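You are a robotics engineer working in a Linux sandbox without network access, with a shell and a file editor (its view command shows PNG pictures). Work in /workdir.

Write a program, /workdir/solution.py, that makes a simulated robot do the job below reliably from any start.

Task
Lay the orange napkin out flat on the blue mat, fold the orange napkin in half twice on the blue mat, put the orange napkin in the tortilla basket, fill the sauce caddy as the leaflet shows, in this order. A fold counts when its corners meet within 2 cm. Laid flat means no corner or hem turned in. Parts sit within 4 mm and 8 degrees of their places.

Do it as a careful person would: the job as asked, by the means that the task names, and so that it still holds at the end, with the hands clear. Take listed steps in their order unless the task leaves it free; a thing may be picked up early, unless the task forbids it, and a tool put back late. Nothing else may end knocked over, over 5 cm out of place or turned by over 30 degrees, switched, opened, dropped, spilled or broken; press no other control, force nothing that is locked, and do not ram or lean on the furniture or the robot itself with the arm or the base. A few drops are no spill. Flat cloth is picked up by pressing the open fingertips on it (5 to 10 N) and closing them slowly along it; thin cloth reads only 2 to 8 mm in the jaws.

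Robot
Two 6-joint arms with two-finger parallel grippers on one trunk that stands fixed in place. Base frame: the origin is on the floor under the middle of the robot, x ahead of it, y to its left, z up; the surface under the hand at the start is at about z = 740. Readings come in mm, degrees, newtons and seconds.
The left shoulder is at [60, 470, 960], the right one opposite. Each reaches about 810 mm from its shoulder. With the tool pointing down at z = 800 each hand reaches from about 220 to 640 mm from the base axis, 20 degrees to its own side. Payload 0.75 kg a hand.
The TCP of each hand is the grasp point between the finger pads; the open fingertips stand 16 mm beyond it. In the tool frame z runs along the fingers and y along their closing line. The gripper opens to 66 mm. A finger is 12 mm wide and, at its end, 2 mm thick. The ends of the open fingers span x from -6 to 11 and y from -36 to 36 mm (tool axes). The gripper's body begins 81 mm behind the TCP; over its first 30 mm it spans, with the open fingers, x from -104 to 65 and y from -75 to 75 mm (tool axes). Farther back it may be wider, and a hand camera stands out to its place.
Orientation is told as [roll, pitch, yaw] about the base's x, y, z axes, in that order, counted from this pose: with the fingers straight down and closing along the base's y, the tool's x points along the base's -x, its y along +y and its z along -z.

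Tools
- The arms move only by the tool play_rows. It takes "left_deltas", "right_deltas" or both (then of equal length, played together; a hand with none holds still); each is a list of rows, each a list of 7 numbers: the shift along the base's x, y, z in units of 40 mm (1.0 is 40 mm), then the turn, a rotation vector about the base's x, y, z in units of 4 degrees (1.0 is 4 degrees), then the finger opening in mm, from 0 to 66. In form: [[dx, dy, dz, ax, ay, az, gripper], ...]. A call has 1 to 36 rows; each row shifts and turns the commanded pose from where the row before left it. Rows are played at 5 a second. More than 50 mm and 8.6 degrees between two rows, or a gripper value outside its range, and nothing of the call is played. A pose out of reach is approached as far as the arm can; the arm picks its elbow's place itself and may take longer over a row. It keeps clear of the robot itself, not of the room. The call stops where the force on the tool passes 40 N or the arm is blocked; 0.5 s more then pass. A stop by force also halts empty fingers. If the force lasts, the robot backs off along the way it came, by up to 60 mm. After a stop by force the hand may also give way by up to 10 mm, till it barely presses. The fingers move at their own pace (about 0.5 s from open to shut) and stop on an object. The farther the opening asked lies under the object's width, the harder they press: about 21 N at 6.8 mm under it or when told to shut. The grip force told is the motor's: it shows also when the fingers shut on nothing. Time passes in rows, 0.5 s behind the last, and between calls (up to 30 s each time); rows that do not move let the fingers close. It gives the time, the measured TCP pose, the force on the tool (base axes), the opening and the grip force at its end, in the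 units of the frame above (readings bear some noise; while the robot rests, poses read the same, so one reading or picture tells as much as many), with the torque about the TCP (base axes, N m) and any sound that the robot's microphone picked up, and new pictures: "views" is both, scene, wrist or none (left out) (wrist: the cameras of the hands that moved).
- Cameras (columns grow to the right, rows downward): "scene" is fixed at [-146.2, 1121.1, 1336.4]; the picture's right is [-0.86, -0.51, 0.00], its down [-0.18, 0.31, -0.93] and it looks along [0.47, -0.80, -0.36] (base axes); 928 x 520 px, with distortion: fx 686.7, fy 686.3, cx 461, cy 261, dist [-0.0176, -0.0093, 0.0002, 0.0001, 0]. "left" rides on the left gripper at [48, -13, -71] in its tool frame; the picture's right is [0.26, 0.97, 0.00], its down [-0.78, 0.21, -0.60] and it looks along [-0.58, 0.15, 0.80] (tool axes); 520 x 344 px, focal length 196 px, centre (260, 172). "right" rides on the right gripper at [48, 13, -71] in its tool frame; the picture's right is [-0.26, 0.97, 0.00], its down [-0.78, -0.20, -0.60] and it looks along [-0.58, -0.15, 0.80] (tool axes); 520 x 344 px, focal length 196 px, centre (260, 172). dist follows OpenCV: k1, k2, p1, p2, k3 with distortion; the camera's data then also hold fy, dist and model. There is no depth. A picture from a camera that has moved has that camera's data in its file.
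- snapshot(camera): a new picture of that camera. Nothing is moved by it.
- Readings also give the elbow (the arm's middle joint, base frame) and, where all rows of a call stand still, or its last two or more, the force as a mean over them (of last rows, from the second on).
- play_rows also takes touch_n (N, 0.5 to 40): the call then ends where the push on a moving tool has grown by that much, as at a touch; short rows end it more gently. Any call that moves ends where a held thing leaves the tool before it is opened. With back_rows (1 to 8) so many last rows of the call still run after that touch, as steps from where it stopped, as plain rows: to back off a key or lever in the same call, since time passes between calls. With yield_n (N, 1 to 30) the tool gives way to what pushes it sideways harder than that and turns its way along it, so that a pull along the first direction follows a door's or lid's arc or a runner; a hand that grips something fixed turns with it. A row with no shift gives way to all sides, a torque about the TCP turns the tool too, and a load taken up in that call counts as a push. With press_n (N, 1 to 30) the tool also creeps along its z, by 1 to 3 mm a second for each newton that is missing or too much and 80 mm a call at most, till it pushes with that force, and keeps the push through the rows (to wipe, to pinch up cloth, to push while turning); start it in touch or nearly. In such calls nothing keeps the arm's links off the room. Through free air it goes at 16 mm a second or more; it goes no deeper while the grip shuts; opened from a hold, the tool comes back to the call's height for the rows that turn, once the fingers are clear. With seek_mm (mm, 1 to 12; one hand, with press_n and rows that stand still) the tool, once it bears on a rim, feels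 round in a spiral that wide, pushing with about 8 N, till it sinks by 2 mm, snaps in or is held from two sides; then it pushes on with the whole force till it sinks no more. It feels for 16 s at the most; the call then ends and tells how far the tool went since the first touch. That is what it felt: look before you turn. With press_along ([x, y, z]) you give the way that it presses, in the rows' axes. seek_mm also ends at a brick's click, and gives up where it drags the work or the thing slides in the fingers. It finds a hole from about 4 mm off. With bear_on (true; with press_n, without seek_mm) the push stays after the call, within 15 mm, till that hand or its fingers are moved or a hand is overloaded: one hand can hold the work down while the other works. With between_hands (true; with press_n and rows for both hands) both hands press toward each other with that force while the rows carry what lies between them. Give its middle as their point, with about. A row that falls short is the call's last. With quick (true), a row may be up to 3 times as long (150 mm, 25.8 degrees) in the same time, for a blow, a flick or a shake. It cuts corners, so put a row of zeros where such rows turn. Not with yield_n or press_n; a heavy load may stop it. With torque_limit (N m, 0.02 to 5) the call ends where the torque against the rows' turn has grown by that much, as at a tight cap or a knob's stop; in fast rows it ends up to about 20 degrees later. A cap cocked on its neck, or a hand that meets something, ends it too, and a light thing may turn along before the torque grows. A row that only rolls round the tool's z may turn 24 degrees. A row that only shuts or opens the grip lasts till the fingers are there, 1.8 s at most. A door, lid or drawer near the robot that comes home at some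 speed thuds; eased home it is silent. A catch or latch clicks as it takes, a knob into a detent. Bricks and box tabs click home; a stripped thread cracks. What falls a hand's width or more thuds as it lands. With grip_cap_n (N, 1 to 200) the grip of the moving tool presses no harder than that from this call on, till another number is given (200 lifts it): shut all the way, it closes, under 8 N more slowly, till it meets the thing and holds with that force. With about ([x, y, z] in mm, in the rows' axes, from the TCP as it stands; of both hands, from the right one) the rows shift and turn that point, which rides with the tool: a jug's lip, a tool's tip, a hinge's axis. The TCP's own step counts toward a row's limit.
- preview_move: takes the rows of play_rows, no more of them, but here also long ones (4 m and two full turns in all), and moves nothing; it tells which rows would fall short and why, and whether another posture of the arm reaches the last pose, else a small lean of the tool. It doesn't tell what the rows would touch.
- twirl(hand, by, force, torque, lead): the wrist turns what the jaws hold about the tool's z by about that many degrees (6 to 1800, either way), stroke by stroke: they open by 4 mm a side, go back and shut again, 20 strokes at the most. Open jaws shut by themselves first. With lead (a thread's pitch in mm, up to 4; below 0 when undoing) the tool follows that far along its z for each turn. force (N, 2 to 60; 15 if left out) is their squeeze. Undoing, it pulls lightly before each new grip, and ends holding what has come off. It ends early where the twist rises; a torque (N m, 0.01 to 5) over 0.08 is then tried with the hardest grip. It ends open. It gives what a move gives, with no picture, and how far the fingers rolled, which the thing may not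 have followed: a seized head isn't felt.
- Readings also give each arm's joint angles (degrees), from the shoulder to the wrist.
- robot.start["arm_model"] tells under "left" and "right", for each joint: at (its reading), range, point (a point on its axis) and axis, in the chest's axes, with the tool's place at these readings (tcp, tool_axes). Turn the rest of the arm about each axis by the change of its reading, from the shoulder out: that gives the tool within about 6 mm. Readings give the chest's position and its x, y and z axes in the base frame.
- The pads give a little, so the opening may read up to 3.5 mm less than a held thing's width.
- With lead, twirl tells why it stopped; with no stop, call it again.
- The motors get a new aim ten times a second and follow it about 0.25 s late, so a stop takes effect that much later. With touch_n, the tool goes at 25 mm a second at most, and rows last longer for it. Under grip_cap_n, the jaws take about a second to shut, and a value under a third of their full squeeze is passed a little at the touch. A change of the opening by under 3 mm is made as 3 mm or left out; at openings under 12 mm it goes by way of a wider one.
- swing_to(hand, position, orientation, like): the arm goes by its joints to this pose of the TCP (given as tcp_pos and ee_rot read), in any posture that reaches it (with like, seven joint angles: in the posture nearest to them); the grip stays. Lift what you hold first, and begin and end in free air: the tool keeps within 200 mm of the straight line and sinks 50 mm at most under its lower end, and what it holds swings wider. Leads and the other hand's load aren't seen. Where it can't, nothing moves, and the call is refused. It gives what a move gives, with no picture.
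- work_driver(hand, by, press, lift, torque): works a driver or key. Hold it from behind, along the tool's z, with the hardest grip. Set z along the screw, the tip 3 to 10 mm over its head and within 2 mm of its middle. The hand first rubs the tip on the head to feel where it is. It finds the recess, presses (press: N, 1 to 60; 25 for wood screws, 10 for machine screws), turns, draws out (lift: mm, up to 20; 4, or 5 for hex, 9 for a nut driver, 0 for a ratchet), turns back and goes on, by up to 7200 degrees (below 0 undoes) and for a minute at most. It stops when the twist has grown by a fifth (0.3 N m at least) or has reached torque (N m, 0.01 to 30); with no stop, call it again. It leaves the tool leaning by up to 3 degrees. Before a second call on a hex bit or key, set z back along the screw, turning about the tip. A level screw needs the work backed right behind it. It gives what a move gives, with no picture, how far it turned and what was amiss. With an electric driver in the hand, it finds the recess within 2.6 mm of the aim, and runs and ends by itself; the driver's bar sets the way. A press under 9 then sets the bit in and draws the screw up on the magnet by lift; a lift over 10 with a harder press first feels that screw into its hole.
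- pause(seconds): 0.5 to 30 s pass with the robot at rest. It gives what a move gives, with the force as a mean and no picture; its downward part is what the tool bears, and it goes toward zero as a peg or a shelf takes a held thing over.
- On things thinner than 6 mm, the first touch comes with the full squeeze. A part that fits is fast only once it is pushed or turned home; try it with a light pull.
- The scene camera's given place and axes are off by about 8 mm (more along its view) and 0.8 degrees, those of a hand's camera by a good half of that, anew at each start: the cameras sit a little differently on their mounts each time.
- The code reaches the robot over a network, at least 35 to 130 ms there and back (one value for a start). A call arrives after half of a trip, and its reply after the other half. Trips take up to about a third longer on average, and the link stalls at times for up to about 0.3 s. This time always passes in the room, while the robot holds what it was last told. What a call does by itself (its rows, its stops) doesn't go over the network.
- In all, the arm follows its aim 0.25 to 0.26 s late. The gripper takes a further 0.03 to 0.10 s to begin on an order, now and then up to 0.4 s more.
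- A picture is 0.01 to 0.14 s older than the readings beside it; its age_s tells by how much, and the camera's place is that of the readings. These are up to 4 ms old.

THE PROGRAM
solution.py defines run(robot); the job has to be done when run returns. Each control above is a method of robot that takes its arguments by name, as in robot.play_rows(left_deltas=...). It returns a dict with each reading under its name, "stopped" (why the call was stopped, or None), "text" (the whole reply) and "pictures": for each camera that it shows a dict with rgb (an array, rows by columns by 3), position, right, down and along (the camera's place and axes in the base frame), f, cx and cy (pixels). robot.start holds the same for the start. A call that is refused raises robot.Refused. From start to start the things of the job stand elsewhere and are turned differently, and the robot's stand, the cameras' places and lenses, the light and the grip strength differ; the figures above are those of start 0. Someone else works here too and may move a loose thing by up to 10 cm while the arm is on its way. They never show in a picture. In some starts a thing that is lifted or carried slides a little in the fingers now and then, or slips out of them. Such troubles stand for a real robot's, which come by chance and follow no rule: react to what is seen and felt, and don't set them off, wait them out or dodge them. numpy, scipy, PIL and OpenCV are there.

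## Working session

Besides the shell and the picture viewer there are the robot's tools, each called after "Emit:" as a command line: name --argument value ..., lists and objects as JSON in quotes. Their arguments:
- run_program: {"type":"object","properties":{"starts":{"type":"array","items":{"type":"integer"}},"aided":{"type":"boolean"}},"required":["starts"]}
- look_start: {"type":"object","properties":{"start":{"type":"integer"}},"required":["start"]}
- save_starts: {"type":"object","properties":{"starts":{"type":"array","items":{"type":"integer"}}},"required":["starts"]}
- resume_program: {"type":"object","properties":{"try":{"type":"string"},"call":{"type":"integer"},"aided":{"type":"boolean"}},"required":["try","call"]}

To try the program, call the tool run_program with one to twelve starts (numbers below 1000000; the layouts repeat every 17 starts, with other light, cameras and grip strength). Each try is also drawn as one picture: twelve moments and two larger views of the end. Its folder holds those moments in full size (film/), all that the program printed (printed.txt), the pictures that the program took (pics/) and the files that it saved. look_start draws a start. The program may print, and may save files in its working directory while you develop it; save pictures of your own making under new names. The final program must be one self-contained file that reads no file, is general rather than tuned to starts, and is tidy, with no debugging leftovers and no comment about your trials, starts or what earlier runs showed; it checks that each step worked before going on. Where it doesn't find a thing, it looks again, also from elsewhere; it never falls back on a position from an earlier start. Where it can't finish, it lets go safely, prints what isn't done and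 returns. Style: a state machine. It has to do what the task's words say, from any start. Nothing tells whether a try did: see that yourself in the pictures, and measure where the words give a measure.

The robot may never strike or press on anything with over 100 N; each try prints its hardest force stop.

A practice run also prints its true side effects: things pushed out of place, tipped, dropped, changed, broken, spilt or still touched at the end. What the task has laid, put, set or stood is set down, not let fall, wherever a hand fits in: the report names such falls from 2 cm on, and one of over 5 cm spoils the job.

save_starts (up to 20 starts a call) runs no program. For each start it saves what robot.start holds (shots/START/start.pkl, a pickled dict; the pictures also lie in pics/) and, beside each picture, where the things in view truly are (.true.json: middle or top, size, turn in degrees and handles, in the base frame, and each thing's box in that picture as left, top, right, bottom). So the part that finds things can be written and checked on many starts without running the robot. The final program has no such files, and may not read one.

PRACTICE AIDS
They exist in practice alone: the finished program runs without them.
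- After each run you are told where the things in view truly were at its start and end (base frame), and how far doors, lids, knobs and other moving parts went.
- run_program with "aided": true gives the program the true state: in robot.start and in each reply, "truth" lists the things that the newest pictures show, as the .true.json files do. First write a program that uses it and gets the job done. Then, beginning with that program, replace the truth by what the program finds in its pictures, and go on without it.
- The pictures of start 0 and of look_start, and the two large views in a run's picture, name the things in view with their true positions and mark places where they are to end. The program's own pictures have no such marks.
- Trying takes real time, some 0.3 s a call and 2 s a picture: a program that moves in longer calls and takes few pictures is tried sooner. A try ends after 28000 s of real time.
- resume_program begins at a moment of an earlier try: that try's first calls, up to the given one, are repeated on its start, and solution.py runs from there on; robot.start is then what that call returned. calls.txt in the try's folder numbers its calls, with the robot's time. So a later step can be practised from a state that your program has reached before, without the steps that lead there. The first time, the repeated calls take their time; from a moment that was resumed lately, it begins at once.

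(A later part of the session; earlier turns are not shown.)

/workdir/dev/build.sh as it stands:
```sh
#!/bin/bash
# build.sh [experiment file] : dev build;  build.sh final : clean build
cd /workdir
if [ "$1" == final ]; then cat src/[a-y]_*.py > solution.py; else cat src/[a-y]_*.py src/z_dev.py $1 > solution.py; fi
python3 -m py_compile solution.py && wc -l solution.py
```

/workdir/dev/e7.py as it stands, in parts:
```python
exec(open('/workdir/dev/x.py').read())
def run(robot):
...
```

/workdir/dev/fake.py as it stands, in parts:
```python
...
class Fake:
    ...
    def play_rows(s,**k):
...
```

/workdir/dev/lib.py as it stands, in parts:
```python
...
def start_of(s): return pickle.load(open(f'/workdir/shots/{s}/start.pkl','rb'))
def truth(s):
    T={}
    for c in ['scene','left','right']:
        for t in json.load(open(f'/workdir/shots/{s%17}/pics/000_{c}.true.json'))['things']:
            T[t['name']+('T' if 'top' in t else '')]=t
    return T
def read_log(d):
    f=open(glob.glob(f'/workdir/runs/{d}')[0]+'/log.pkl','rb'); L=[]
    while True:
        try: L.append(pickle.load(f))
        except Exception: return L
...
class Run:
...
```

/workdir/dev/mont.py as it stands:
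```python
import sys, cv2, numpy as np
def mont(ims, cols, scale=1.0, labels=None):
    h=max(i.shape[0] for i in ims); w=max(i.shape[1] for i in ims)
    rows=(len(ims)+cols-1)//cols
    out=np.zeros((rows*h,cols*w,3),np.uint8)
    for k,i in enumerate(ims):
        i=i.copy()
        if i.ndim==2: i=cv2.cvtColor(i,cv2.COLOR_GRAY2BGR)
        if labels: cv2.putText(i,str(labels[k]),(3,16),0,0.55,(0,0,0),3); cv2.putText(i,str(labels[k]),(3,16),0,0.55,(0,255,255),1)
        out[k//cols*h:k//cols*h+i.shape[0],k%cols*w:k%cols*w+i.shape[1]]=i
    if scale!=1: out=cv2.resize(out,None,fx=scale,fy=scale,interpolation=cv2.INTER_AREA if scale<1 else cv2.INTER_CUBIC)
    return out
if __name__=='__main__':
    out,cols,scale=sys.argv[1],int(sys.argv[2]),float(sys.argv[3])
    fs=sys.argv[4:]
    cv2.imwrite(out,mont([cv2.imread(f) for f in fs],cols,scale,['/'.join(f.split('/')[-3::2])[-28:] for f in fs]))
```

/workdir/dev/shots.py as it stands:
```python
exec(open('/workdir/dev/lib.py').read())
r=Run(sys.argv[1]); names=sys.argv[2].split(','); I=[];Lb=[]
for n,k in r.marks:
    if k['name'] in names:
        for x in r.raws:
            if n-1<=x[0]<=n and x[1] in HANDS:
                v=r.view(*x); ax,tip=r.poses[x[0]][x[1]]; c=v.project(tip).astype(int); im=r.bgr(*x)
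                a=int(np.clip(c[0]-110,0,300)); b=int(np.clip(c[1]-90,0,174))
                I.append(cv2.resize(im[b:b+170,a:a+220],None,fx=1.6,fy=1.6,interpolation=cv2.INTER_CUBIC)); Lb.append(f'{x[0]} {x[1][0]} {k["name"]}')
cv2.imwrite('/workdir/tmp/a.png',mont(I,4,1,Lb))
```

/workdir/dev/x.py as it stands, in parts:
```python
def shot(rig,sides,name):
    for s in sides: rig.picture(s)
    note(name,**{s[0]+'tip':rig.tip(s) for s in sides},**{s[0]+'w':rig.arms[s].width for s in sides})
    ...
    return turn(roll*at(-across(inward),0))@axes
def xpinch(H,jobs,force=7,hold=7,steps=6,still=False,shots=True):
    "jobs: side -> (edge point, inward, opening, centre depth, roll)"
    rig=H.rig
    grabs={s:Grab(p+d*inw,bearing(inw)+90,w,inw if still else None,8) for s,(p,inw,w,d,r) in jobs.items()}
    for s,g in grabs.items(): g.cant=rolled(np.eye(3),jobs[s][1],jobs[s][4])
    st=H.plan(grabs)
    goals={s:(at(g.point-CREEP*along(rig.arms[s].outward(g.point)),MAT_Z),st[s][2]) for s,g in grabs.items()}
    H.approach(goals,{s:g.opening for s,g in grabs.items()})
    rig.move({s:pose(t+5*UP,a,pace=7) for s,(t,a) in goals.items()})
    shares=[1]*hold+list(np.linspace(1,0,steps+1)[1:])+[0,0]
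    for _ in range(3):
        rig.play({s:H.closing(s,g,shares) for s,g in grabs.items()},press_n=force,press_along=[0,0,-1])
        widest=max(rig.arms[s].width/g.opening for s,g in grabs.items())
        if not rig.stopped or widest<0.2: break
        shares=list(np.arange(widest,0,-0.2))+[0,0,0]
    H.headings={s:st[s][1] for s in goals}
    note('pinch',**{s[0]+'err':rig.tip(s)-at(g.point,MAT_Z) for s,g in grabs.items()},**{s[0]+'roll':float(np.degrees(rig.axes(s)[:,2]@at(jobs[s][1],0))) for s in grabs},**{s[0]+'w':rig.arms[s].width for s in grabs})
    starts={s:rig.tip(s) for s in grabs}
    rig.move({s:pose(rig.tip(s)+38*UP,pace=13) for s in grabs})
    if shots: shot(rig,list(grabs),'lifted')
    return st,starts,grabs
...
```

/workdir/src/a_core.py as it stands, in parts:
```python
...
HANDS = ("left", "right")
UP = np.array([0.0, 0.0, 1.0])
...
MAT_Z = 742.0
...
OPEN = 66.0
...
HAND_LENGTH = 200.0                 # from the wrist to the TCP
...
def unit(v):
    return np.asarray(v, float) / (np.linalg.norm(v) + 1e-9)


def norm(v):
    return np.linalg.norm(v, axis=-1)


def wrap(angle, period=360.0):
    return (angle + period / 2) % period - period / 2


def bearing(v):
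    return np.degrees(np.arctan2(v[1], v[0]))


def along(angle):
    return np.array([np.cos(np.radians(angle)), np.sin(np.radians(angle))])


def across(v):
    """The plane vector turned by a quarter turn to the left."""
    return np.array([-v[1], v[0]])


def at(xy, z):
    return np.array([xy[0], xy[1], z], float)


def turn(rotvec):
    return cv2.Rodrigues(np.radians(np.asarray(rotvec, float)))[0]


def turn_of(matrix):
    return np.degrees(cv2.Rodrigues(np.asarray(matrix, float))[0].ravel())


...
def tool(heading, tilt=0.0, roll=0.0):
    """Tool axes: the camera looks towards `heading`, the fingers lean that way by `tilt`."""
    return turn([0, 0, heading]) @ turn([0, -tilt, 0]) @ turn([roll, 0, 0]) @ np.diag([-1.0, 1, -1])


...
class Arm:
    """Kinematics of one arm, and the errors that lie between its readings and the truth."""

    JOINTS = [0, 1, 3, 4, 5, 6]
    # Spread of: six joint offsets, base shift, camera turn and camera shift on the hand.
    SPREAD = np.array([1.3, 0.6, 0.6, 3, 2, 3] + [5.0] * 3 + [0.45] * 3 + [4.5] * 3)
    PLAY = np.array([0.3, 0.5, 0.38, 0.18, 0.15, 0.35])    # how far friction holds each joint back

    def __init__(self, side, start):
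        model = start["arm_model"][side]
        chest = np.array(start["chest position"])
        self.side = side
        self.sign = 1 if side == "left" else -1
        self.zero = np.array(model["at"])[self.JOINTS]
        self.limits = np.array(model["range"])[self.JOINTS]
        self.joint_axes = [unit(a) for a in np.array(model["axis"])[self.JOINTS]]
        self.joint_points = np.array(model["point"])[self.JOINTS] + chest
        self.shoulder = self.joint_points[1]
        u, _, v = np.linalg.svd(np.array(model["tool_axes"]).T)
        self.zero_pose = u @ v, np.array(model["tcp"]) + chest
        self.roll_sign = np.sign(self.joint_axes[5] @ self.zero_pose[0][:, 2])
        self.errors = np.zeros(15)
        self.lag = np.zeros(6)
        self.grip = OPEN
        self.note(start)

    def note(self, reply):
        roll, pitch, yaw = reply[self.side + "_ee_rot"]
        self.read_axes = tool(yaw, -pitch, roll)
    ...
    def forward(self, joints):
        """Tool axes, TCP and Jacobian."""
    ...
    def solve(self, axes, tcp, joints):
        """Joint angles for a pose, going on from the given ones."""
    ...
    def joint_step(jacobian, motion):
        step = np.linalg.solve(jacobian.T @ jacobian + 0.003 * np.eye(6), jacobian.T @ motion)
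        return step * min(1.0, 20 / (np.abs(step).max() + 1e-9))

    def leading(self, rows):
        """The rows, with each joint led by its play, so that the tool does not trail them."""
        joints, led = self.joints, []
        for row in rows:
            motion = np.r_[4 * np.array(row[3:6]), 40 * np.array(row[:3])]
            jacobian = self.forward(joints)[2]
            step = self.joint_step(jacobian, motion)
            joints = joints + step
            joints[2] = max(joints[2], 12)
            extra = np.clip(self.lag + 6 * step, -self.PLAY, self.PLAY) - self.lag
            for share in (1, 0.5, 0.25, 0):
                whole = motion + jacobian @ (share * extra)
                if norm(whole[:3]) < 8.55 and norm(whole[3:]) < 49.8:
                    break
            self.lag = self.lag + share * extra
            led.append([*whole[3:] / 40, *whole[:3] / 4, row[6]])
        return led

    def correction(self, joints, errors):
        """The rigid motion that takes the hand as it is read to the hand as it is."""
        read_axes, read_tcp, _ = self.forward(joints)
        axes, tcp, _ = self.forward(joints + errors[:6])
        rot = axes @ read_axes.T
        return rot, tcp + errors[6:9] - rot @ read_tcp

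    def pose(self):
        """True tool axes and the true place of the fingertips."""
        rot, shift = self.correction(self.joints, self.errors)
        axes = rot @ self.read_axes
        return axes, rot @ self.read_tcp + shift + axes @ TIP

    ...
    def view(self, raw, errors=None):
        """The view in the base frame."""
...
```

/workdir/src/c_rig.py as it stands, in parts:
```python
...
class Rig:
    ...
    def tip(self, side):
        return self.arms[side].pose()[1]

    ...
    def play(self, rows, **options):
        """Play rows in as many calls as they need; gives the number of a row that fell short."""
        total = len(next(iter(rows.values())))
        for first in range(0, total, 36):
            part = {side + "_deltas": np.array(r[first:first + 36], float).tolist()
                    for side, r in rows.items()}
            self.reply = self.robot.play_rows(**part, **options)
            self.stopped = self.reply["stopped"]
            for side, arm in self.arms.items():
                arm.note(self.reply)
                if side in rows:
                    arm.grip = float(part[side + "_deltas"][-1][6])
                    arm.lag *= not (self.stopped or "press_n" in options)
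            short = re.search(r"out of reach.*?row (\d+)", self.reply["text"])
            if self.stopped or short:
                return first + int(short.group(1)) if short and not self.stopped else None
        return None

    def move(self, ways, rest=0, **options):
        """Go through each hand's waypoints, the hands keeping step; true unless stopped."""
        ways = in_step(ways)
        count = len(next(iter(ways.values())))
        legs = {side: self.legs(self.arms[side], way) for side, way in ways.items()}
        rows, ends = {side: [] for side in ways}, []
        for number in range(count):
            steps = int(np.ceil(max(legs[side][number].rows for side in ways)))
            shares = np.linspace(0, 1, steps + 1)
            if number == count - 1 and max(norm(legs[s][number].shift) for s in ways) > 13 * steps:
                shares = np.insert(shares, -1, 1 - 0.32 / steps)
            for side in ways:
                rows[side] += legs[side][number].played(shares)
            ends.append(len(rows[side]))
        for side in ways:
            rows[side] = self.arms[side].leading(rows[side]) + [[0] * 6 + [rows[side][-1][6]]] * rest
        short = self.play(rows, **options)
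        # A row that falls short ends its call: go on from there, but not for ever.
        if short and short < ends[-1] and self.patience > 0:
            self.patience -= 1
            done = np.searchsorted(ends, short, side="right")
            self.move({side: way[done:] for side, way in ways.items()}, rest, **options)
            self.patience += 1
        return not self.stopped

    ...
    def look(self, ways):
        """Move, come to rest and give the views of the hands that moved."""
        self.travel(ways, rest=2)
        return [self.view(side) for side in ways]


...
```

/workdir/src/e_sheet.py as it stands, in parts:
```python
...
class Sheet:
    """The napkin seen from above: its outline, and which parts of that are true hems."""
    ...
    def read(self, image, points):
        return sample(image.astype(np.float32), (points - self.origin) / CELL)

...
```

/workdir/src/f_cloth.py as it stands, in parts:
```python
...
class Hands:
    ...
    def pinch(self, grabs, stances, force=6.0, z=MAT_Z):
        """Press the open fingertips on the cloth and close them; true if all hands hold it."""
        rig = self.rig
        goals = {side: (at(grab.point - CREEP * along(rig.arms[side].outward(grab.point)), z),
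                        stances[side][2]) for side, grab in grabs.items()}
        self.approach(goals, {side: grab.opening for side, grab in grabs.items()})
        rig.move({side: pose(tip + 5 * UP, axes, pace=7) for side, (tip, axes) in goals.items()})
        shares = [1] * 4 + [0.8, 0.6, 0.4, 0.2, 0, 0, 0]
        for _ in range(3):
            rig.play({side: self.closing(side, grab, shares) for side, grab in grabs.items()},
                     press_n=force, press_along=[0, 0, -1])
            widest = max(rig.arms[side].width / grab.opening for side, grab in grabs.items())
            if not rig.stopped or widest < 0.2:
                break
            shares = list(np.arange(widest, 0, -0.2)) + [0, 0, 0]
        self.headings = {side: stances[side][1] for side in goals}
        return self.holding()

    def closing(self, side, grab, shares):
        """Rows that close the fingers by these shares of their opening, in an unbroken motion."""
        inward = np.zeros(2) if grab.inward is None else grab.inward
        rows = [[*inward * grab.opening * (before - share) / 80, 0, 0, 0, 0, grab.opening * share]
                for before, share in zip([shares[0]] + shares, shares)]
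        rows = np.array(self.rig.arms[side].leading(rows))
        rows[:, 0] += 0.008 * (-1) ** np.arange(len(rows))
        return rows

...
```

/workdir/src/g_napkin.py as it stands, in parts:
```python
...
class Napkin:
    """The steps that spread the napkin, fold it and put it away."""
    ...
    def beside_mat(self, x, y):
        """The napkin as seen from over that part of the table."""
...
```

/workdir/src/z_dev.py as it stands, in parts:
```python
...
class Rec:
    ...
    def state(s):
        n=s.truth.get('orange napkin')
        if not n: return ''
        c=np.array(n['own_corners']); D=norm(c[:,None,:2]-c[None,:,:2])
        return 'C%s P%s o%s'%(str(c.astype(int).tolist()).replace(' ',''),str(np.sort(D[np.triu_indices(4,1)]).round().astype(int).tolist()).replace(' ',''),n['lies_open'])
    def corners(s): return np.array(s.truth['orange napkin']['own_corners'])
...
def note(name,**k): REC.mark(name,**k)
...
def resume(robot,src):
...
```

```bash
cd /workdir; cat > dev/stiff.py <<'E'
exec(open('/workdir/dev/lib.py').read())
D=[]
for d in sorted(os.listdir('runs')):
    if d[:3] not in('018','020','021'): continue
    L=read_log(d); st=L[0][3] if 'arm_model' in L[0][3] else start_of(8)
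    arms={h:Arm(h,st) for h in HANDS}; prev=None
    for n,name,k,q in L:
        if name!='play_rows': continue
        cur={}
        for h,a in arms.items():
            a.note(q); J=a.forward(a.joints)[2]; W=np.r_[np.radians(1000*np.array(q[h+'_ft_torque'])),q[h+'_force']]
            tau=np.degrees(J.T@W)/1000
            cur[h]=(a.read_axes,a.read_tcp,J,tau,a.joints)
            if prev and h+'_deltas' in k and not q['stopped'] and 'press_n' not in k and 'out of reach' not in q['text']:
                R,p=prev[h][:2]
                for row in k[h+'_deltas']: R=turn(4*np.array(row[3:6]))@R; p=p+40*np.array(row[:3])
                miss=np.r_[turn_of(R@a.read_axes.T),p-a.read_tcp]   # = lag_b - lag_a (turned)
                Rt=R@prev[h][0].T
                D.append((d,h,miss,prev[h],cur[h],Rt,p-prev[h][1]))
        prev=cur
pickle.dump(D,open('tmp/stiff.pkl','wb'))
def design(x):
    d,h,miss,a,b,Rt,dp=x
    A=a[2]*a[3]; A=np.vstack([Rt@A[:3],A[3:]])
    return b[2]*b[3]-A
A=np.array([design(x) for x in D]); Y=np.array([x[2] for x in D]); w=np.array([4,4,4,1,1,1.])
f=least_squares(lambda c:((A@c-Y)*w).ravel(),np.zeros(6),loss='soft_l1')
np.set_printoptions(precision=3); print(len(D),f.x,'rms before',Y.std(0),'after',(A@f.x-Y).std(0),'med',np.median(np.abs(A@f.x-Y),0))
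T=np.array([x[4][3] for x in D]); print('tau pct',np.percentile(T,[5,25,50,75,95],axis=0))
for d in sorted({x[0] for x in D}):
    m=np.array([x[0]==d for x in D]); g=least_squares(lambda c:((A[m]@c-Y[m])*w).ravel(),f.x,loss='soft_l1'); print(d,g.x,(A[m]@g.x-Y[m]).std(0))
E
python3 dev/stiff.py
```

```text
1512 [-0.346 -0.536  0.127 -0.384 -0.058 -2.797] rms before [ 1.062  1.187  0.514  5.945  4.291 11.04 ] after [0.876 0.982 0.438 5.233 3.797 7.471] med [0.422 0.442 0.278 2.835 2.387 3.954]
tau pct [[-0.475 -1.551 -2.087 -0.191 -1.622 -0.07 ]
 [-0.163 -0.508 -1.183 -0.079 -0.774 -0.029]
 [ 0.056  0.149 -0.084  0.005 -0.083  0.012]
 [ 0.319  0.84   1.051  0.092  0.623  0.044]
 [ 0.757  1.486  1.91   0.241  1.664  0.08 ]]
018_start0 [-0.589 -0.467  0.113 -0.622 -0.018 -2.511] [0.835 1.017 0.42  4.894 3.587 8.141]
018_start1 [-0.395 -0.545  0.012 -0.752 -0.018 -2.395] [0.796 1.05  0.402 4.907 3.717 6.885]
018_start12 [-0.409 -0.6    0.204 -0.175 -0.272 -2.854] [0.945 1.073 0.376 5.274 3.601 6.852]
018_start13 [-0.293 -0.55   0.109 -0.636 -0.148 -2.934] [0.743 0.764 0.454 4.715 3.572 7.058]
018_start14 [-0.517 -0.633  0.201 -0.448 -0.202 -5.042] [0.954 0.934 0.481 5.084 3.587 6.798]
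018_start15 [-0.356 -0.444  0.108  0.241 -0.025 -2.988] [0.962 0.871 0.389 4.492 5.061 6.928]
018_start2 [-0.307 -0.534  0.198 -0.166 -0.027 -2.532] [0.969 0.962 0.533 5.429 3.82  7.719]
018_start3 [-0.276 -0.624  0.142 -0.725 -0.147 -3.163] [0.767 0.847 0.425 4.286 3.338 6.393]
018_start4 [-0.24  -0.563  0.156 -0.207 -0.107 -2.763] [0.876 0.956 0.41  5.112 3.607 6.84 ]
018_start5 [-0.259 -0.598  0.299 -0.336 -0.187 -2.574] [0.951 1.001 0.442 5.48  3.671 7.091]
018_start6 [-0.351 -0.413  0.057 -0.238  0.023 -2.785] [0.901 1.112 0.434 6.181 3.647 8.579]
018_start7 [-0.247 -0.495  0.139 -0.762 -0.018 -2.55 ] [0.886 1.043 0.41  5.545 3.528 7.942]
020_start8 [-0.3   -0.62   0.013 -0.423  0.093 -2.637] [0.384 0.638 0.39  4.789 3.721 6.931]
021_start8 [-0.476 -0.435 -0.326  0.342  0.679 -4.019] [0.53  0.855 0.291 2.444 3.243 5.596]
```

```bash
cd /workdir; cat > dev/stiff2.py <<'E'
exec(open('/workdir/dev/lib.py').read())
D=[]
for d in sorted(os.listdir('runs')):
    if d[:3] not in('018','020','021'): continue
    L=read_log(d); st=L[0][3] if 'arm_model' in L[0][3] else start_of(8)
    arms={h:Arm(h,st) for h in HANDS}; prev={}; state={h:np.zeros(6) for h in HANDS}
    for n,name,k,q in L:
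        if name!='play_rows': continue
        for h,a in arms.items():
            q0=a.joints; R,p=a.read_axes,a.read_tcp
            a.note(q); J=a.forward(a.joints)[2]; W=np.r_[np.radians(1000*np.array(q[h+'_ft_torque'])),q[h+'_force']]
            tau=np.degrees(J.T@W)/1000
            ok=h+'_deltas' in k and not q['stopped'] and 'press_n' not in k and 'out of reach' not in q['text']
            vel=np.zeros(6); dq=a.joints-q0
            if h+'_deltas' in k:
                qq=q0
                for row in k[h+'_deltas']:
                    R=turn(4*np.array(row[3:6]))@R; p=p+40*np.array(row[:3]); q2=a.solve(R,p,qq); vel=0.35*vel+(q2-qq)
                    state[h]=np.clip(state[h]+(q2-qq)/Arm.PLAY,-1,1); qq=q2
            def grav(pt,upto):
                g=np.zeros(6)
                for j in range(upto): g[j]=J[5,j]+np.radians(np.cross(J[:3,j],pt-a.read_tcp)[2])
                return g/10
            wrist=a.read_tcp-200*a.read_axes[:,2]
            cur=dict(J=J,tau=tau,s=state[h].copy(),vel=vel,ge=grav(np.array(q[h+'_elbow']),2),gw=grav(wrist,3),gt=grav(a.read_tcp,6),z=a.read_tcp[2],ok=ok,F=q[h+'_force'])
            if ok and prev.get(h) and prev[h]['ok']: D.append(dict(d=d,h=h,miss=np.r_[turn_of(R@a.read_axes.T),p-a.read_tcp],a=prev[h],b=cur,mj=qq-a.joints,Rt=R@prev[h]['R'].T))
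            cur['R']=a.read_axes
            if h+'_deltas' in k: prev[h]=cur
pickle.dump(D,open('tmp/stiff.pkl','wb'))
E
python3 dev/stiff2.py; cat > dev/stiff3.py <<'E'
exec(open('/workdir/dev/lib.py').read())
D=pickle.load(open('tmp/stiff.pkl','rb')); D=[x for x in D if x['a']['z']>770 and x['b']['z']>770]; print(len(D))
np.set_printoptions(precision=2); w=np.array([4,4,4,1,1,1.]); Y=np.array([x['miss'] for x in D])
def feats(p,names):
    c=[]
    for n in names:
        if n=='sg': v=p['s']*np.abs(p['gw']+p['ge'])
        elif n=='velb': v=p['vel']
        else: v=p[n]
        c.append(p['J']*v)
    return np.hstack(c)
for names in (['s'],['tau'],['s','tau'],['s','vel'],['s','gw','gt','ge'],['s','sg','gw','gt','ge'],['s','tau','gw','gt','ge'],['s','sg','tau','vel','gw','gt','ge']):
    A=[]
    for x in D:
        a=feats(x['a'],names); a=np.vstack([x['Rt']@a[:3],a[3:]]); A.append(feats(x['b'],names)-a)
    A=np.array(A); f=least_squares(lambda c:np.r_[((A@c-Y)*w).ravel(),c*.3],np.zeros(A.shape[2]),loss='soft_l1')
    print(names,'rms',(A@f.x-Y).std(0),'med',np.median(np.abs(A@f.x-Y),0)); print('   ',*[f'{n}{v}' for n,v in zip(names,f.x.reshape(-1,6))])
print(Y.std(0))
E
python3 dev/stiff3.py
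```

```text
782
['s'] rms [1.08 1.19 0.38 3.8  3.55 5.59] med [0.47 0.53 0.22 2.73 2.47 2.81]
    s[0.29 0.62 0.53 0.06 0.23 0.28]
['tau'] rms [1.04 1.14 0.47 5.28 4.02 6.38] med [0.55 0.54 0.32 3.02 2.8  3.07]
    tau[-0.48 -0.96  0.32 -0.28 -0.35 -4.08]
['s', 'tau'] rms [1.02 1.09 0.36 3.66 3.28 5.33] med [0.44 0.47 0.22 2.53 2.58 2.96]
    s[0.26 0.49 0.28 0.05 0.17 0.19] tau[-0.11 -0.44  0.03 -0.13 -0.06 -2.24]
['s', 'vel'] rms [1.07 1.16 0.37 3.76 3.45 5.26] med [0.45 0.52 0.22 2.61 2.38 2.87]
    s[0.26 0.47 0.45 0.07 0.23 0.27] vel[0.08 0.22 0.08 0.02 0.03 0.02]
['s', 'gw', 'gt', 'ge'] rms [0.29 0.29 0.27 1.54 1.66 2.9 ] med [0.17 0.17 0.18 0.92 0.95 1.4 ]
    s[0.28 0.7  0.44 0.09 0.07 0.29] gw[ 0.    0.44  1.29  0.    0.   -0.  ] gt[-0.    0.61 -0.29  1.63  1.5   0.01] ge[0.   0.94 0.   0.   0.   0.  ]
['s', 'sg', 'gw', 'gt', 'ge'] rms [0.27 0.26 0.27 1.51 1.65 2.42] med [0.15 0.15 0.17 0.92 0.91 0.96]
    s[0.28 0.07 0.35 0.08 0.07 0.29] sg[-0.    0.54  0.09  0.   -0.   -0.  ] gw[ 0.    0.41  1.13  0.   -0.    0.  ] gt[ 0.    0.88 -0.1   1.85  1.29  0.  ] ge[0.   0.29 0.   0.   0.   0.  ]
['s', 'tau', 'gw', 'gt', 'ge'] rms [0.28 0.27 0.25 1.43 1.59 2.7 ] med [0.16 0.17 0.16 0.81 0.91 1.36]
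    s[0.26 0.71 0.26 0.08 0.06 0.19] tau[-0.1  -0.1  -0.11 -0.09  0.01 -2.26] gw[0.   0.52 1.27 0.   0.   0.  ] gt[ 0.    0.46 -0.31  1.55  1.4   0.02] ge[0. 1. 0. 0. 0. 0.]
['s', 'sg', 'tau', 'vel', 'gw', 'gt', 'ge'] rms [0.25 0.23 0.24 1.42 1.53 2.24] med [0.14 0.15 0.16 0.83 0.85 0.92]
    s[0.25 0.1  0.28 0.07 0.06 0.2 ] sg[-0.    0.53 -0.19  0.   -0.    0.  ] tau[-0.1  -0.02 -0.18 -0.06  0.03 -1.94] vel[0.03 0.04 0.01 0.04 0.   0.02] gw[-0.    0.71  0.67  0.    0.    0.  ] gt[-0.    0.5   0.38  1.71  0.85  0.04] ge[0.   0.39 0.   0.   0.   0.  ]
[1.17 1.46 0.58 5.95 4.31 7.91]
```

```bash
cd /workdir; cat >> dev/stiff3.py <<'E'
def off(p,c):
    g=p['gt']; sag=np.array([0,c[0]*p['gw'][1]+c[1]*g[1],c[2]*p['gw'][2]+c[11]*g[2],c[3]*g[3],c[4]*g[4],0])
    return p['J']@(sag+p['s']*(np.array([c[5],c[6]+c[7]*abs(p['gw'][1]),c[8],c[9],c[9],c[10]])))
def res(c):
    out=[]
    for x in D:
        a=off(x['a'],c); out.append(off(x['b'],c)-np.r_[x['Rt']@a[:3],a[3:]]-x['miss'])
    return np.array(out)
f=least_squares(lambda c:(res(c)*w).ravel(),np.full(12,.3),loss='soft_l1'); print(f.x,res(f.x).std(0))
for d in sorted({x['d'] for x in D}): m=np.array([x['d']==d for x in D]); print(d,res(f.x)[m].std(0))
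E
python3 dev/stiff3.py | tail -16
```

```text
[1.17 1.46 0.58 5.95 4.31 7.91]
[ 0.49  1.    1.14  1.95  1.39  0.28 -0.12  1.    0.4   0.07  0.29 -0.28] [0.27 0.27 0.27 1.51 1.66 2.45]
018_start0 [0.27 0.22 0.25 1.76 2.07 2.21]
018_start1 [0.22 0.21 0.26 1.47 1.49 1.33]
018_start12 [0.21 0.25 0.25 1.26 1.35 1.16]
018_start13 [0.22 0.24 0.27 1.05 0.96 1.4 ]
018_start14 [0.24 0.21 0.27 1.4  2.   1.98]
018_start15 [0.26 0.22 0.29 1.7  1.54 2.22]
018_start2 [0.24 0.26 0.3  1.43 1.35 1.96]
018_start3 [0.28 0.32 0.25 1.22 1.53 2.74]
018_start4 [0.28 0.27 0.26 1.76 1.88 2.3 ]
018_start5 [0.21 0.25 0.24 1.31 1.52 1.6 ]
018_start6 [0.33 0.32 0.33 1.45 1.72 3.77]
018_start7 [0.38 0.36 0.22 1.88 2.1  4.02]
020_start8 [0.21 0.24 0.18 1.17 1.18 1.75]
021_start8 [0.26 0.19 0.26 1.51 0.85 1.48]
```

```bash
cd /workdir; python3 - <<'E'
p='src/a_core.py'; s=open(p).read()
s=s.replace('''    PLAY = np.array([0.3, 0.5, 0.38, 0.18, 0.15, 0.35])    # how far friction holds each joint back
''','''    # How far friction holds each joint back, and how far it sags under the wrist and the tool.
    PLAY = np.array([0.28, -0.12, 0.4, 0.07, 0.07, 0.29])
    SAG = np.array([[0, 0.49, 1.14, 0, 0, 0], [0, 1.0, -0.28, 1.95, 1.39, 0]])
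''')
s=s.replace('''        self.lag = np.zeros(6)
        self.grip = OPEN
        self.note(start)
''','''        self.grip = OPEN
        self.note(start)
        self.ways = np.zeros(6)                 # the way that each joint last turned
        self.lead = self.needed_lead(self.joints)    # from the tool to its command
''')
a=s.index('    def leading(self, rows):'); b=s.index('    def correction(')
s=s[:a]+'''    def needed_lead(self, joints):
        """The turn and shift by which the command must lead the tool against sag and friction."""
        axes, _, jacobian = self.forward(joints)
        hand = np.radians(np.cross(jacobian[:3].T, HAND_LENGTH * axes[:, 2])[:, 2])
        levers = np.array([jacobian[5] - hand, jacobian[5]]) / 10
        play = self.PLAY + [0, abs(levers[0, 1]), 0, 0, 0, 0]
        return jacobian @ ((self.SAG * levers).sum(0) + self.ways * play)

    def leading(self, rows):
        """The rows to command so that the soft arm follows the given ones."""
        joints, led = self.joints, []
        for row in rows:
            motion = np.r_[4 * np.array(row[3:6]), 40 * np.array(row[:3])]
            step = self.joint_step(self.forward(joints)[2], motion)
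            joints = joints + step
            joints[2] = max(joints[2], 12)
            self.ways = np.clip(self.ways + 14 * step, -1, 1)
            self.lead[:3] = turn(motion[:3]) @ self.lead[:3]
            extra = self.needed_lead(joints) - self.lead
            for share in (1, 0.5, 0.25, 0):
                whole = motion + share * extra
                if norm(whole[:3]) < 8.55 and norm(whole[3:]) < 49.8:
                    break
            self.lead = self.lead + share * extra
            led.append([*whole[3:] / 40, *whole[:3] / 4, row[6]])
        return np.array(led)

    def follow(self, reply, rows, press):
        """Take in the reply to these rows; a press leaves the command behind and below the tool."""
        axes, tcp = self.read_axes, self.read_tcp
        self.note(reply)
        self.grip = float(rows[-1][6])
        if "now the measured one" in reply["text"]:
            self.lead = np.zeros(6)
        elif press:
            asked = np.sum(rows, 0)
            self.lead[:3] += 4 * asked[3:6] - turn_of(self.read_axes @ axes.T)
            self.lead[3:5] += 40 * asked[:2] - (self.read_tcp - tcp)[:2]
            reach = norm((self.read_tcp - self.shoulder)[:2]) / 1000
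            self.lead[5] = self.needed_lead(self.joints)[5] - 4.5 * reach ** 2 * (press + 1.5)
        else:
            self.lead = self.needed_lead(self.joints)

'''+s[b:]
open(p,'w').write(s)
p='src/c_rig.py'; s=open(p).read()
a=s.index('            part = {side + "_deltas"'); b=s.index('            short = re.search')
s=s[:a]+'''            parts = {side: np.array(r[first:first + 36], float) for side, r in rows.items()}
            led = {side + "_deltas": self.arms[side].leading(part).tolist() for side, part in parts.items()}
            self.reply = self.robot.play_rows(**led, **options)
            self.stopped = self.reply["stopped"]
            for side, arm in self.arms.items():
                if side in parts:
                    arm.follow(self.reply, parts[side], options.get("press_n"))
                else:
                    arm.note(self.reply)
'''+s[b:]
s=s.replace("rows[side] = self.arms[side].leading(rows[side]) + [[0] * 6 + [rows[side][-1][6]]] * rest","rows[side] += [[0] * 6 + [rows[side][-1][6]]] * rest")
open(p,'w').write(s)
p='src/f_cloth.py'; s=open(p).read()
s=s.replace("        rows = np.array(self.rig.arms[side].leading(rows))\n        rows[:, 0] += 0.008 * (-1) ** np.arange(len(rows))\n","        rows = np.array(rows)\n        rows[:, 0] += 0.002 * (-1) ** np.arange(len(rows))\n")
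open(p,'w').write(s)
E
grep -n "closing" -A8 src/f_cloth.py | tail -10
```

```text
84-
85:    def closing(self, side, grab, shares):
86-        """Rows that close the fingers by these shares of their opening, in an unbroken motion."""
87-        inward = np.zeros(2) if grab.inward is None else grab.inward
88-        rows = [[*inward * grab.opening * (before - share) / 80, 0, 0, 0, 0, grab.opening * share]
89-                for before, share in zip([shares[0]] + shares, shares)]
90-        rows = np.array(rows)
91-        rows[:, 0] += 0.002 * (-1) ** np.arange(len(rows))
92-        return rows
93-
```

```bash
cd /workdir; python3 - <<'E'
p='src/a_core.py'; s=open(p).read()
s=s.replace('''    def leading(self, rows):
        """The rows to command so that the soft arm follows the given ones."""
        joints, led = self.joints, []
''','''    def leading(self, rows, press):
        """The rows to command so that the soft arm follows the given ones."""
        joints, led = self.joints, []
        strain = (self.lead - self.needed_lead(joints)) * bool(press)
''')
s=s.replace("self.ways + 14 * step, -1, 1)","self.ways + 14 * step * (np.abs(step) > 0.02), -1, 1)")
s=s.replace("extra = self.needed_lead(joints) - self.lead","extra = self.needed_lead(joints) + strain - self.lead")
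open(p,'w').write(s)
p='src/c_rig.py'; s=open(p).read()
s=s.replace('''            led = {side + "_deltas": self.arms[side].leading(part).tolist() for side, part in parts.items()}''','''            led = {side + "_deltas": self.arms[side].leading(part, press).tolist()
                   for side, part in parts.items()}''')
s=s.replace('parts[side], options.get("press_n"))','parts[side], press)')
s=s.replace('''        total = len(next(iter(rows.values())))
''','''        total, press = len(next(iter(rows.values()))), options.get("press_n")
''')
open(p,'w').write(s)
p='dev/x.py'; s=open(p).read()
s=s.replace("rig.tip(s)+38*UP,pace=13)","rig.tip(s)+lift*UP,pace=13)").replace("still=False,shots=True)","still=False,shots=True,lift=22)")
open(p,'w').write(s)
E
cat > dev/e8.py <<'E'
exec(open('/workdir/dev/x.py').read())
def transfer(robot,rig,N,sh):
    H=N.hands; NL,NR,FR,FL=sh.corners
    inw=unit(NR+NL-FR-FL); P=(FL+FR)/2; s='left'
    st,starts,g=xpinch(H,{s:(P,inw,50,18,9)})
    B=robot.truth['tortilla basket']; B=np.array([*B['centre'][:2],B['yaw']]); p=starts[s][:2]
    fw=along(90+wrap(B[2]-90,90)); end=B[:2]+60*fw
    ctrl=np.array([p,p-110*inw,end-190*fw,end]); u=np.linspace(0,1,11)[1:,None]
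    pts=(1-u)**3*ctrl[0]+3*u*(1-u)**2*ctrl[1]+3*u*u*(1-u)*ctrl[2]+u**3*ctrl[3]
    tail=p+90*inw; way=[]; h0=st[s][1]
    for k,q in enumerate(pts):
        d=unit(q-tail); tail=q-90*d
        z=MAT_Z+np.interp(k,[0,2,4,7,9],[30,50,70,65,25])
        way.append(pose(at(q,z),tool(h0+wrap(bearing(d)-bearing(-inw))),pace=22))
    rig.move({s:way[:6]}); shot(rig,HANDS,'mid')
    rig.move({s:way[6:]}); shot(rig,[s],'over')
    rig.move({s:[pose(grip=46),pose()]}); shot(rig,[s],'open')
    rig.move({s:[pose(rig.tip(s)+50*UP,pace=15)]}); H.headings={}
    N.beside_mat(*B[:2]); note('end')
def run(robot):
    robot,rig,room=resume(robot,'005_start8'); N=Napkin(rig,room); H=N.hands; v=robot.run-22
    off,h=((72,50),(60,38),(75,105))[v]
    sh=Sheet([rig.view(s) for s in HANDS],room.mat); NL,NR,FR,FL=sh.corners; note('half',c=sh.corners)
    inw=unit(NL+FL-NR-FR); P=NR+off*unit(FR-NR)
    st,starts,g=xpinch(H,{'right':(P,inw,44,15,11)},lift=30)
    s='right'; p=starts[s][:2]; goal=NL+off*unit(FL-NL)-30*inw
    way=[pose(at(p+u*(goal-p),MAT_Z+z),tool(st[s][1]),pace=15 if u==1 else 28) for u,z in((0.18,min(h,80)),(0.5,h),(0.85,min(h,70)),(1,30))]
    rig.move({s:way}); shot(rig,[s],'over')
    rig.move({s:[pose(grip=60),pose()]}); shot(rig,[s],'open')
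    rig.move({s:[pose(rig.tip(s)+50*UP,pace=15)]}); note('up'); H.headings={}
    sh=look(N,'f2')
    if v==0: transfer(robot,rig,N,sh)
E
dev/build.sh dev/e8.py
```

```text
1408 solution.py
```

Emit:
resume_program --try "020_start8" --call 84 --aided true

```text
start 8: the program ran to its end; ended at 209 s after 30 calls; force stops 0; side effects: none; picture: runs/022_start8/film.png
truly, at the start (base frame, mm): orange napkin middle [626.0, 364.0, 756.0], its own corners [[557.0, 454.0, 742.0], [585.0, 319.0, 742.0], [622.0, 336.0, 773.0], [665.0, 454.0, 741.0]], 30% lying open; blue mat top [435.0, -25.0, 742.0], turned -90.0 degrees; tortilla basket top [368.0, 312.0, 745.0], turned -91.0 degrees; sauce caddy middle [560.0, -482.0, 770.0], turned -28.0 degrees; red sauce bottle middle [383.0, -451.0, 801.0], turned -119.0 degrees; green sauce bottle middle [457.0, -310.0, 801.0], turned 29.0 degrees; yellow sauce bottle middle [313.0, -526.0, 801.0], turned 104.0 degrees; salt shaker middle [339.0, -305.0, 774.0], turned -1.0 degrees; pepper shaker middle [377.0, -372.0, 774.0], turned -42.0 degrees; chili shaker middle [278.0, -416.0, 774.0], turned 71.0 degrees; tortilla basket middle [368.0, 312.0, 757.0], turned -91.0 degrees
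truly, at the end (base frame, mm): orange napkin middle [381.0, 305.0, 750.0], its own corners [[280.0, 263.0, 746.0], [284.0, 246.0, 746.0], [411.0, 197.0, 779.0], [306.0, 275.0, 748.0]], 33% lying open; blue mat top [435.0, -25.0, 742.0], turned -90.0 degrees; tortilla basket top [368.0, 312.0, 745.0], turned -91.0 degrees; sauce caddy middle [560.0, -482.0, 770.0], turned -28.0 degrees; red sauce bottle middle [383.0, -451.0, 801.0], turned -119.0 degrees; green sauce bottle middle [457.0, -310.0, 801.0], turned 29.0 degrees; salt shaker middle [339.0, -305.0, 774.0], turned -1.0 degrees; pepper shaker middle [377.0, -372.0, 774.0], turned -42.0 degrees; tortilla basket middle [368.0, 312.0, 757.0], turned -91.0 degrees
```

```bash
cd /workdir; grep -E "^==|miss|stopped|!!" runs/022_start8/dev.txt | cut -c1-300;  python3 dev/shots.py 022_start8 lifted,over,open,mid,f2,end
```

```text
== cal {'mat': [434.4, -23.0, -0.1]} C[[305,137,743],[309,136,743],[316,-159,750],[317,-146,753]] P[4,13,282,283,295,296] o0.48
== half {'c': [[303.9, 141.5], [301.9, -157.5], [448.9, -157.5], [448.9, 139.5]]} C[[305,137,743],[309,136,743],[316,-159,750],[317,-146,753]] P[4,13,282,283,295,296] o0.48
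   miss {'l': [2.6, 1.0, 5.4], 'r': [1.5, 0.0, 7.3]}
== pinch {'rerr': [-0.7, -4.4, 2.5], 'rroll': 11.0, 'rw': 7.2} C[[305,137,743],[309,136,743],[318,-159,749],[317,-146,753]] P[4,13,282,283,295,296] o0.48
   miss {'r': [2.9, 1.5, 7.0]}
== lifted {'rtip': [376.2, -145.4, 781.5], 'rw': 1.4} C[[305,136,743],[309,136,743],[317,-158,750],[322,-149,755]] P[4,10,285,286,294,294] o0.48
== over {'rtip': [375.5, 110.9, 770.9], 'rw': 1.4} C[[305,135,743],[309,136,743],[275,-33,743],[322,110,745]] P[4,29,30,151,171,172] o0.33
== open {'rtip': [375.5, 111.4, 770.3], 'rw': 59.6} C[[305,135,743],[309,136,743],[274,-32,743],[321,112,745]] P[4,27,28,151,170,172] o0.33
   miss {'r': [-1.2, -1.6, -4.1]}
== up {} C[[305,135,743],[309,136,743],[274,-32,743],[321,112,745]] P[4,27,28,151,170,172] o0.33
== f2 {'area': 31.7, 'sides': [203.8, 180.1, 161.8, 145.1], 'blunt': [2.3, 20.1, 14.0, 3.9], 'hem': [0.9, 0.2, 0.7, 0.0, 0.1, 0.6, 0.0, 0.0], 'flat': False, 'placed': False} C[[305,135,743],[309,136,743],[274,-32,743],[321,112,745]] P[4,27,28,151,170,172] o0.33
== pinch {'lerr': [2.5, 2.0, 3.2], 'lroll': 8.6, 'lw': 7.2} C[[308,133,744],[309,136,743],[275,-24,743],[326,111,745]] P[3,28,30,144,160,164] o0.31
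   miss {'l': [0.2, -0.9, 5.1]}
== lifted {'ltip': [434.7, 57.7, 772.3], 'lw': 7.2} C[[316,135,744],[310,136,743],[276,-22,743],[333,112,745]] P[6,29,33,146,162,162] o0.3
== mid {'ltip': [422.2, 184.6, 809.2], 'rtip': [339.2, -329.2, 1011.1], 'lw': 7.3, 'rw': 65.6} C[[315,131,744],[314,123,743],[416,10,743],[343,135,745]] P[8,28,31,145,152,158] o0.28
== over {'ltip': [367.8, 370.6, 767.1], 'lw': 7.2} C[[280,264,746],[284,246,746],[411,198,779],[306,276,748]] P[18,29,37,131,136,147] o0.31
== open {'ltip': [365.9, 371.2, 766.5], 'lw': 46.2} C[[280,263,746],[284,246,746],[411,197,779],[306,275,748]] P[17,29,36,131,136,147] o0.33
== end {} C[[280,263,746],[284,246,746],[411,197,779],[306,275,748]] P[17,29,36,131,136,147] o0.33
```

View /workdir/tmp/a.png

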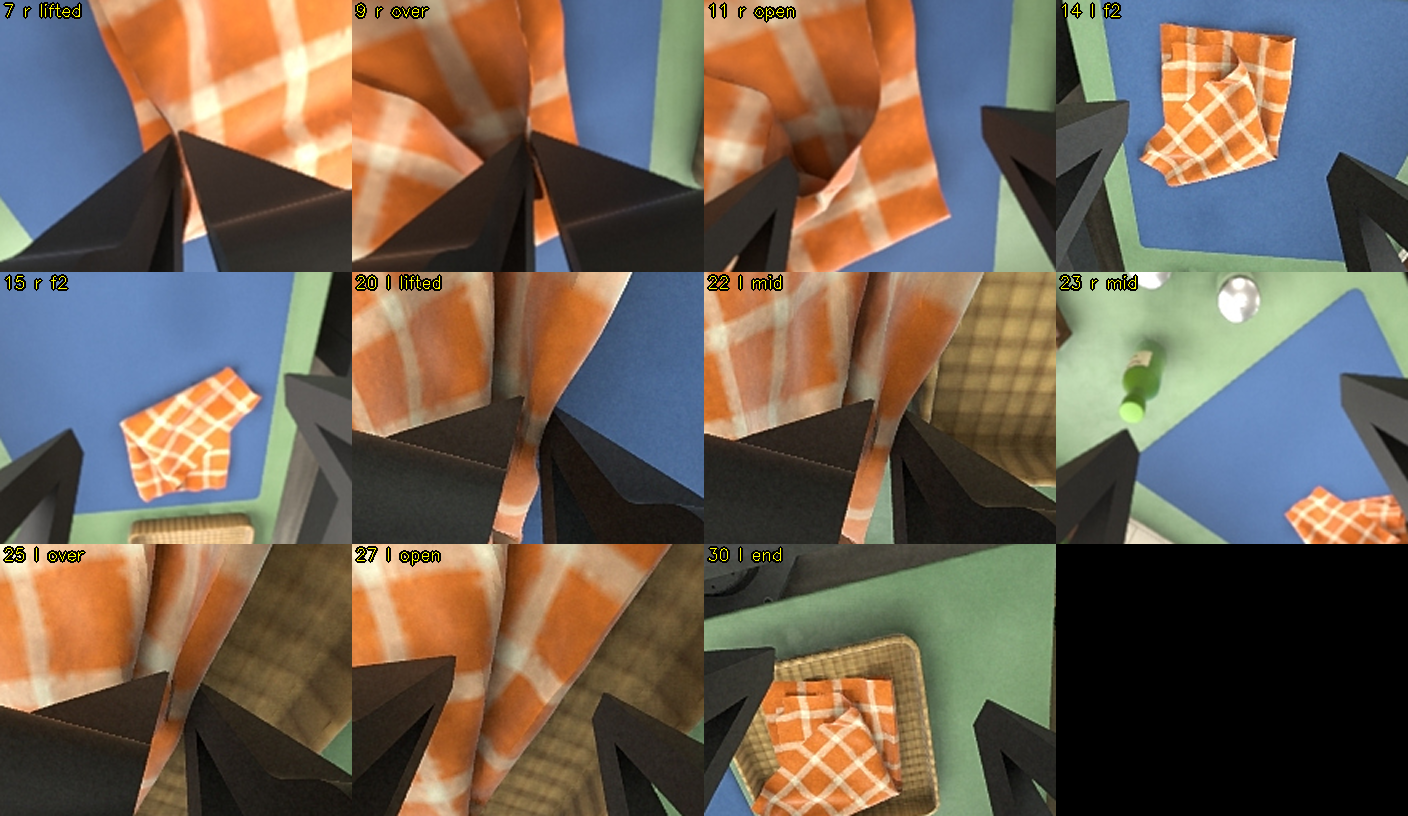

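```bash
cd /workdir; python3 - <<'E'
exec(open('/workdir/dev/lib.py').read())
np.set_printoptions(precision=1)
for d in ('021_start8','022_start8'):
  r=Run(d)
  for n,name,k,q in r.L:
    if name=='play_rows' and 'press_n' in k:
        h=[h for h in HANDS if h+'_deltas' in k][0]
        for m in (n-1,n,n+1):
            q=r.replies[m]; print(d,m,q['t'],r.poses[m][h][1],np.degrees(r.poses[m][h][0][:2,2]),q[h+'_force'],q[h+'_ft_torque'],q[h+'_gripper_width'],q[h+'_finger_force'],q['stopped'])
        print(np.array(k[h+'_deltas'])[:,6])
E
```

```text
021_start8 4 167.6 [ 352.5 -145.9  748.3] [-0.2  6.8] [-0.1, 1.1, 0.9] [-0.02, 0.05, -0.01] 43.9 0.0 None
021_start8 5 173.9 [ 359.3 -146.6  746.8] [0.5 7.5] [0.9, -1.3, 7.8] [-0.03, 0.08, 0.02] 1.9 33.1 None
021_start8 6 175.1 [ 353.1 -151.7  773.3] [-0.8  6.1] [0.7, 0.3, -2.4] [0.06, -0.04, 0.07] 1.8 32.2 None
[44.  44.  44.  44.  44.  44.  44.  36.7 29.3 22.  14.7  7.3  0.   0.   0. ]
021_start8 20 192.4 [348.2 123.1 747.4] [-0.1 -8.8] [-1.9, -0.2, 4.5] [0.15, 0.04, 0.06] 49.7 0.1 None
021_start8 21 196.8 [350.1 121.4 747.7] [ 0.1 -9.1] [-2.0, 2.3, 9.2] [-0.07, -0.05, 0.01] 2.0 33.0 None
021_start8 22 197.9 [345.  127.9 772.3] [-1.2 -7.6] [-1.0, 0.5, -3.5] [-0.04, 0.0, -0.02] 2.0 32.8 None
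[50.  50.  50.  50.  50.  50.  50.  41.7 33.3 25.  16.7  8.3  0.   0.   0. ]
022_start8 4 167.4 [ 370.4 -146.2  747.4] [-0.5 10.7] [-2.7, -1.4, 7.0] [-0.15, 0.07, -0.09] 44.0 0.2 None
022_start8 5 176.3 [ 373.3 -146.9  744.5] [-0.3 11. ] [-3.2, -3.5, 8.2] [0.03, 0.03, -0.01] 7.2 8.2 None
022_start8 6 178.0 [ 376.2 -145.4  781.5] [ 0.  11.2] [1.1, 1.1, -2.7] [-0.05, 0.0, 0.04] 1.4 32.2 None
[44.  44.  44.  44.  44.  44.  44.  36.7 29.3 22.  14.7  7.3  0.   0.   0. ]
022_start8 17 192.6 [431.2  58.5 748.6] [-8.9 -1.1] [0.2, 2.5, 6.8] [0.12, -0.02, 0.11] 49.7 0.0 None
022_start8 18 196.2 [434.5  58.6 745.2] [-8.5 -1.4] [-4.4, 6.0, 7.9] [-0.03, -0.02, -0.03] 7.2 30.2 None
022_start8 19 197.2 [434.7  57.7 772.3] [-8.4 -1.6] [3.2, -2.9, -2.8] [-0.03, -0.07, -0.08] 7.2 29.4 None
[50.  50.  50.  50.  50.  50.  50.  41.7 33.3 25.  16.7  8.3  0.   0.   0. ]
```

```bash
cd /workdir; python3 - <<'E'
exec(open('/workdir/dev/lib.py').read())
n_all=0
for d in sorted(os.listdir('runs')):
    if d[:3] not in('005','018','020'): continue
    L=read_log(d); C=[(n,k,q) for n,name,k,q in L if name=='play_rows']; out=[]
    for i,(n,k,q) in enumerate(C[:-1]):
        if 'press_n' not in k or q['stopped']: continue
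        for h in HANDS:
            if h+'_deltas' not in k or k[h+'_deltas'][0][6]==0: continue
            n_all+=1; w,f=q[h+'_gripper_width'],q[h+'_finger_force']; q2=C[i+1][2]; dt=q['t']-C[i-1][2]['t']
            if f<0.7*q2[h+'_finger_force'] or abs(w-q2[h+'_gripper_width'])>1.5: out.append('%d%s %.0fs w%.1f f%.0f>w%.1f f%.0f'%(n,h[0],dt,w,f,q2[h+'_gripper_width'],q2[h+'_finger_force']))
    print(d,' | '.join(out))
print(n_all)
E
```

```text
005_start0 10l 8s w6.1 f3>w3.4 f21 | 39l 8s w8.2 f6>w2.0 f21 | 39r 8s w6.8 f3>w2.0 f21 | 50r 8s w7.5 f3>w1.7 f17
005_start1 31l 3s w0.0 f26>w36.0 f0 | 31r 3s w0.0 f25>w36.0 f0 | 36l 8s w1.8 f34>w35.8 f0 | 36r 8s w0.0 f9>w36.0 f0 | 41l 4s w1.8 f33>w35.8 f0 | 41r 4s w0.0 f23>w36.0 f0
005_start10 
005_start11 37l 4s w0.0 f26>w36.0 f0 | 37r 4s w1.8 f33>w35.7 f0
005_start2 
005_start3 10l 3s w0.0 f21>w36.0 f0
005_start4 
005_start5 
005_start6 10l 1s w40.0 f0>w2.2 f24 | 17l 8s w7.8 f4>w2.6 f20 | 39l 8s w5.9 f4>w1.9 f24 | 50l 1s w35.5 f0>w1.9 f24 | 50r 1s w36.3 f1>w0.0 f19
005_start7 42l 4s w1.8 f31>w35.6 f0 | 42r 4s w0.0 f24>w35.9 f0 | 47l 8s w1.8 f31>w35.6 f0 | 47r 8s w0.0 f15>w35.9 f0
005_start8 
005_start9 28r 8s w6.1 f3>w2.0 f22 | 39r 8s w6.8 f3>w0.0 f17
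018_start0 34l 4s w8.5 f21>w3.7 f11 | 126l 13s w2.7 f2>w1.4 f21
018_start1 62r 3s w4.1 f4>w1.8 f33
018_start12 34r 9s w8.5 f13>w2.0 f25 | 82l 3s w0.0 f20>w36.0 f0 | 82r 3s w2.7 f4>w35.6 f0
018_start13 36l 8s w7.6 f6>w5.1 f0 | 49r 3s w3.5 f3>w1.6 f24 | 62l 3s w7.6 f15>w2.2 f3 | 100r 3s w5.1 f4>w1.6 f24
018_start14 23l 10s w7.1 f5>w2.2 f28 | 34l 8s w6.4 f4>w2.0 f32 | 34r 8s w5.0 f4>w2.5 f33
018_start15 35l 8s w8.1 f11>w6.2 f5 | 50r 2s w5.1 f4>w1.8 f33 | 79l 3s w4.6 f4>w1.4 f33
018_start2 62r 3s w3.0 f3>w1.7 f26
018_start3 48l 3s w3.6 f3>w1.4 f33 | 95r 9s w4.3 f5>w1.8 f33
018_start4 23l 3s w6.7 f18>w2.6 f9 | 34l 8s w4.8 f4>w2.6 f21 | 34r 8s w5.1 f2>w2.2 f21 | 84l 3s w6.1 f3>w1.9 f22
018_start5 
018_start6 34r 8s w4.8 f4>w2.2 f24 | 106l 3s w4.8 f4>w1.9 f24 | 120r 3s w5.2 f3>w1.9 f24
018_start7 23l 8s w7.8 f5>w3.1 f31 | 34l 9s w7.5 f8>w3.1 f32 | 79l 3s w6.0 f9>w1.8 f31
020_start8 
224
```

```bash
cd /workdir; python3 - <<'E'
p='dev/x.py'; s=open(p).read()
a=s.index("    for _ in range(3):\n        rig.play({s:H.closing"); b=s.index("    H.headings={s:st")
s=s[:a]+'''    for _ in range(5):
        rig.play({s:H.closing(s,g,shares) for s,g in grabs.items()},press_n=force,press_along=[0,0,-1])
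        widest=max(rig.arms[s].width/g.opening for s,g in grabs.items())
        if min(rig.reply[s+'_finger_force'] for s in grabs)>14: break
        shares=list(np.arange(widest,0.25,-0.2))+[0,0,0]
'''+s[b:]
open(p,'w').write(s)
p='src/f_cloth.py'; s=open(p).read()
s=s.replace("0.002 * (-1)","0.004 * (-1)")
open(p,'w').write(s)
p='dev/e8.py'; s=open(p).read()
s=s.replace("xpinch(H,{s:(P,inw,50,18,9)})","xpinch(H,{s:(P,inw,36,11,12)},still=True)")
a=s.index('def run(')
s=s[:a]+'''def run(robot):
    robot,rig,room=resume(robot,'005_start8'); N=Napkin(rig,room); H=N.hands; v=robot.run-23
    sh=Sheet([rig.view(s) for s in HANDS],room.mat); NL,NR,FR,FL=sh.corners; note('half',c=sh.corners)
    inw=unit(NL-NR); out=-across(inw); off=18; P=NR+off*out; M=(NL+NR)/2
    st,starts,g=xpinch(H,{'right':(P,inw,48,19,8)},lift=30)
    s='right'
    if abs(robot.corners()[2:,2]-760).min()<0 or robot.corners()[2:,2].min()<757: return
    way=[pose(at(M+a*out+b*inw,MAT_Z+z),tool(st[s][1]+yaw),pace=25) for a,b,z,yaw in((60,-70,60,-25),(110,5,55,-55),(98,70,45,-40),(58,108,35,-20),(off,120,26,0))]
    rig.move({s:way[:2]}); shot(rig,HANDS,'mid')
    rig.move({s:way[2:]}); shot(rig,[s],'over')
    rig.move({s:[pose(grip=60),pose()]}); shot(rig,[s],'open')
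    rig.move({s:[pose(rig.tip(s)+50*UP,pace=15)]}); note('up'); H.headings={}
    sh=look(N,'f2')
    transfer(robot,rig,N,sh)
'''
open(p,'w').write(s)
E
dev/build.sh dev/e8.py
```

```text
1409 solution.py
```

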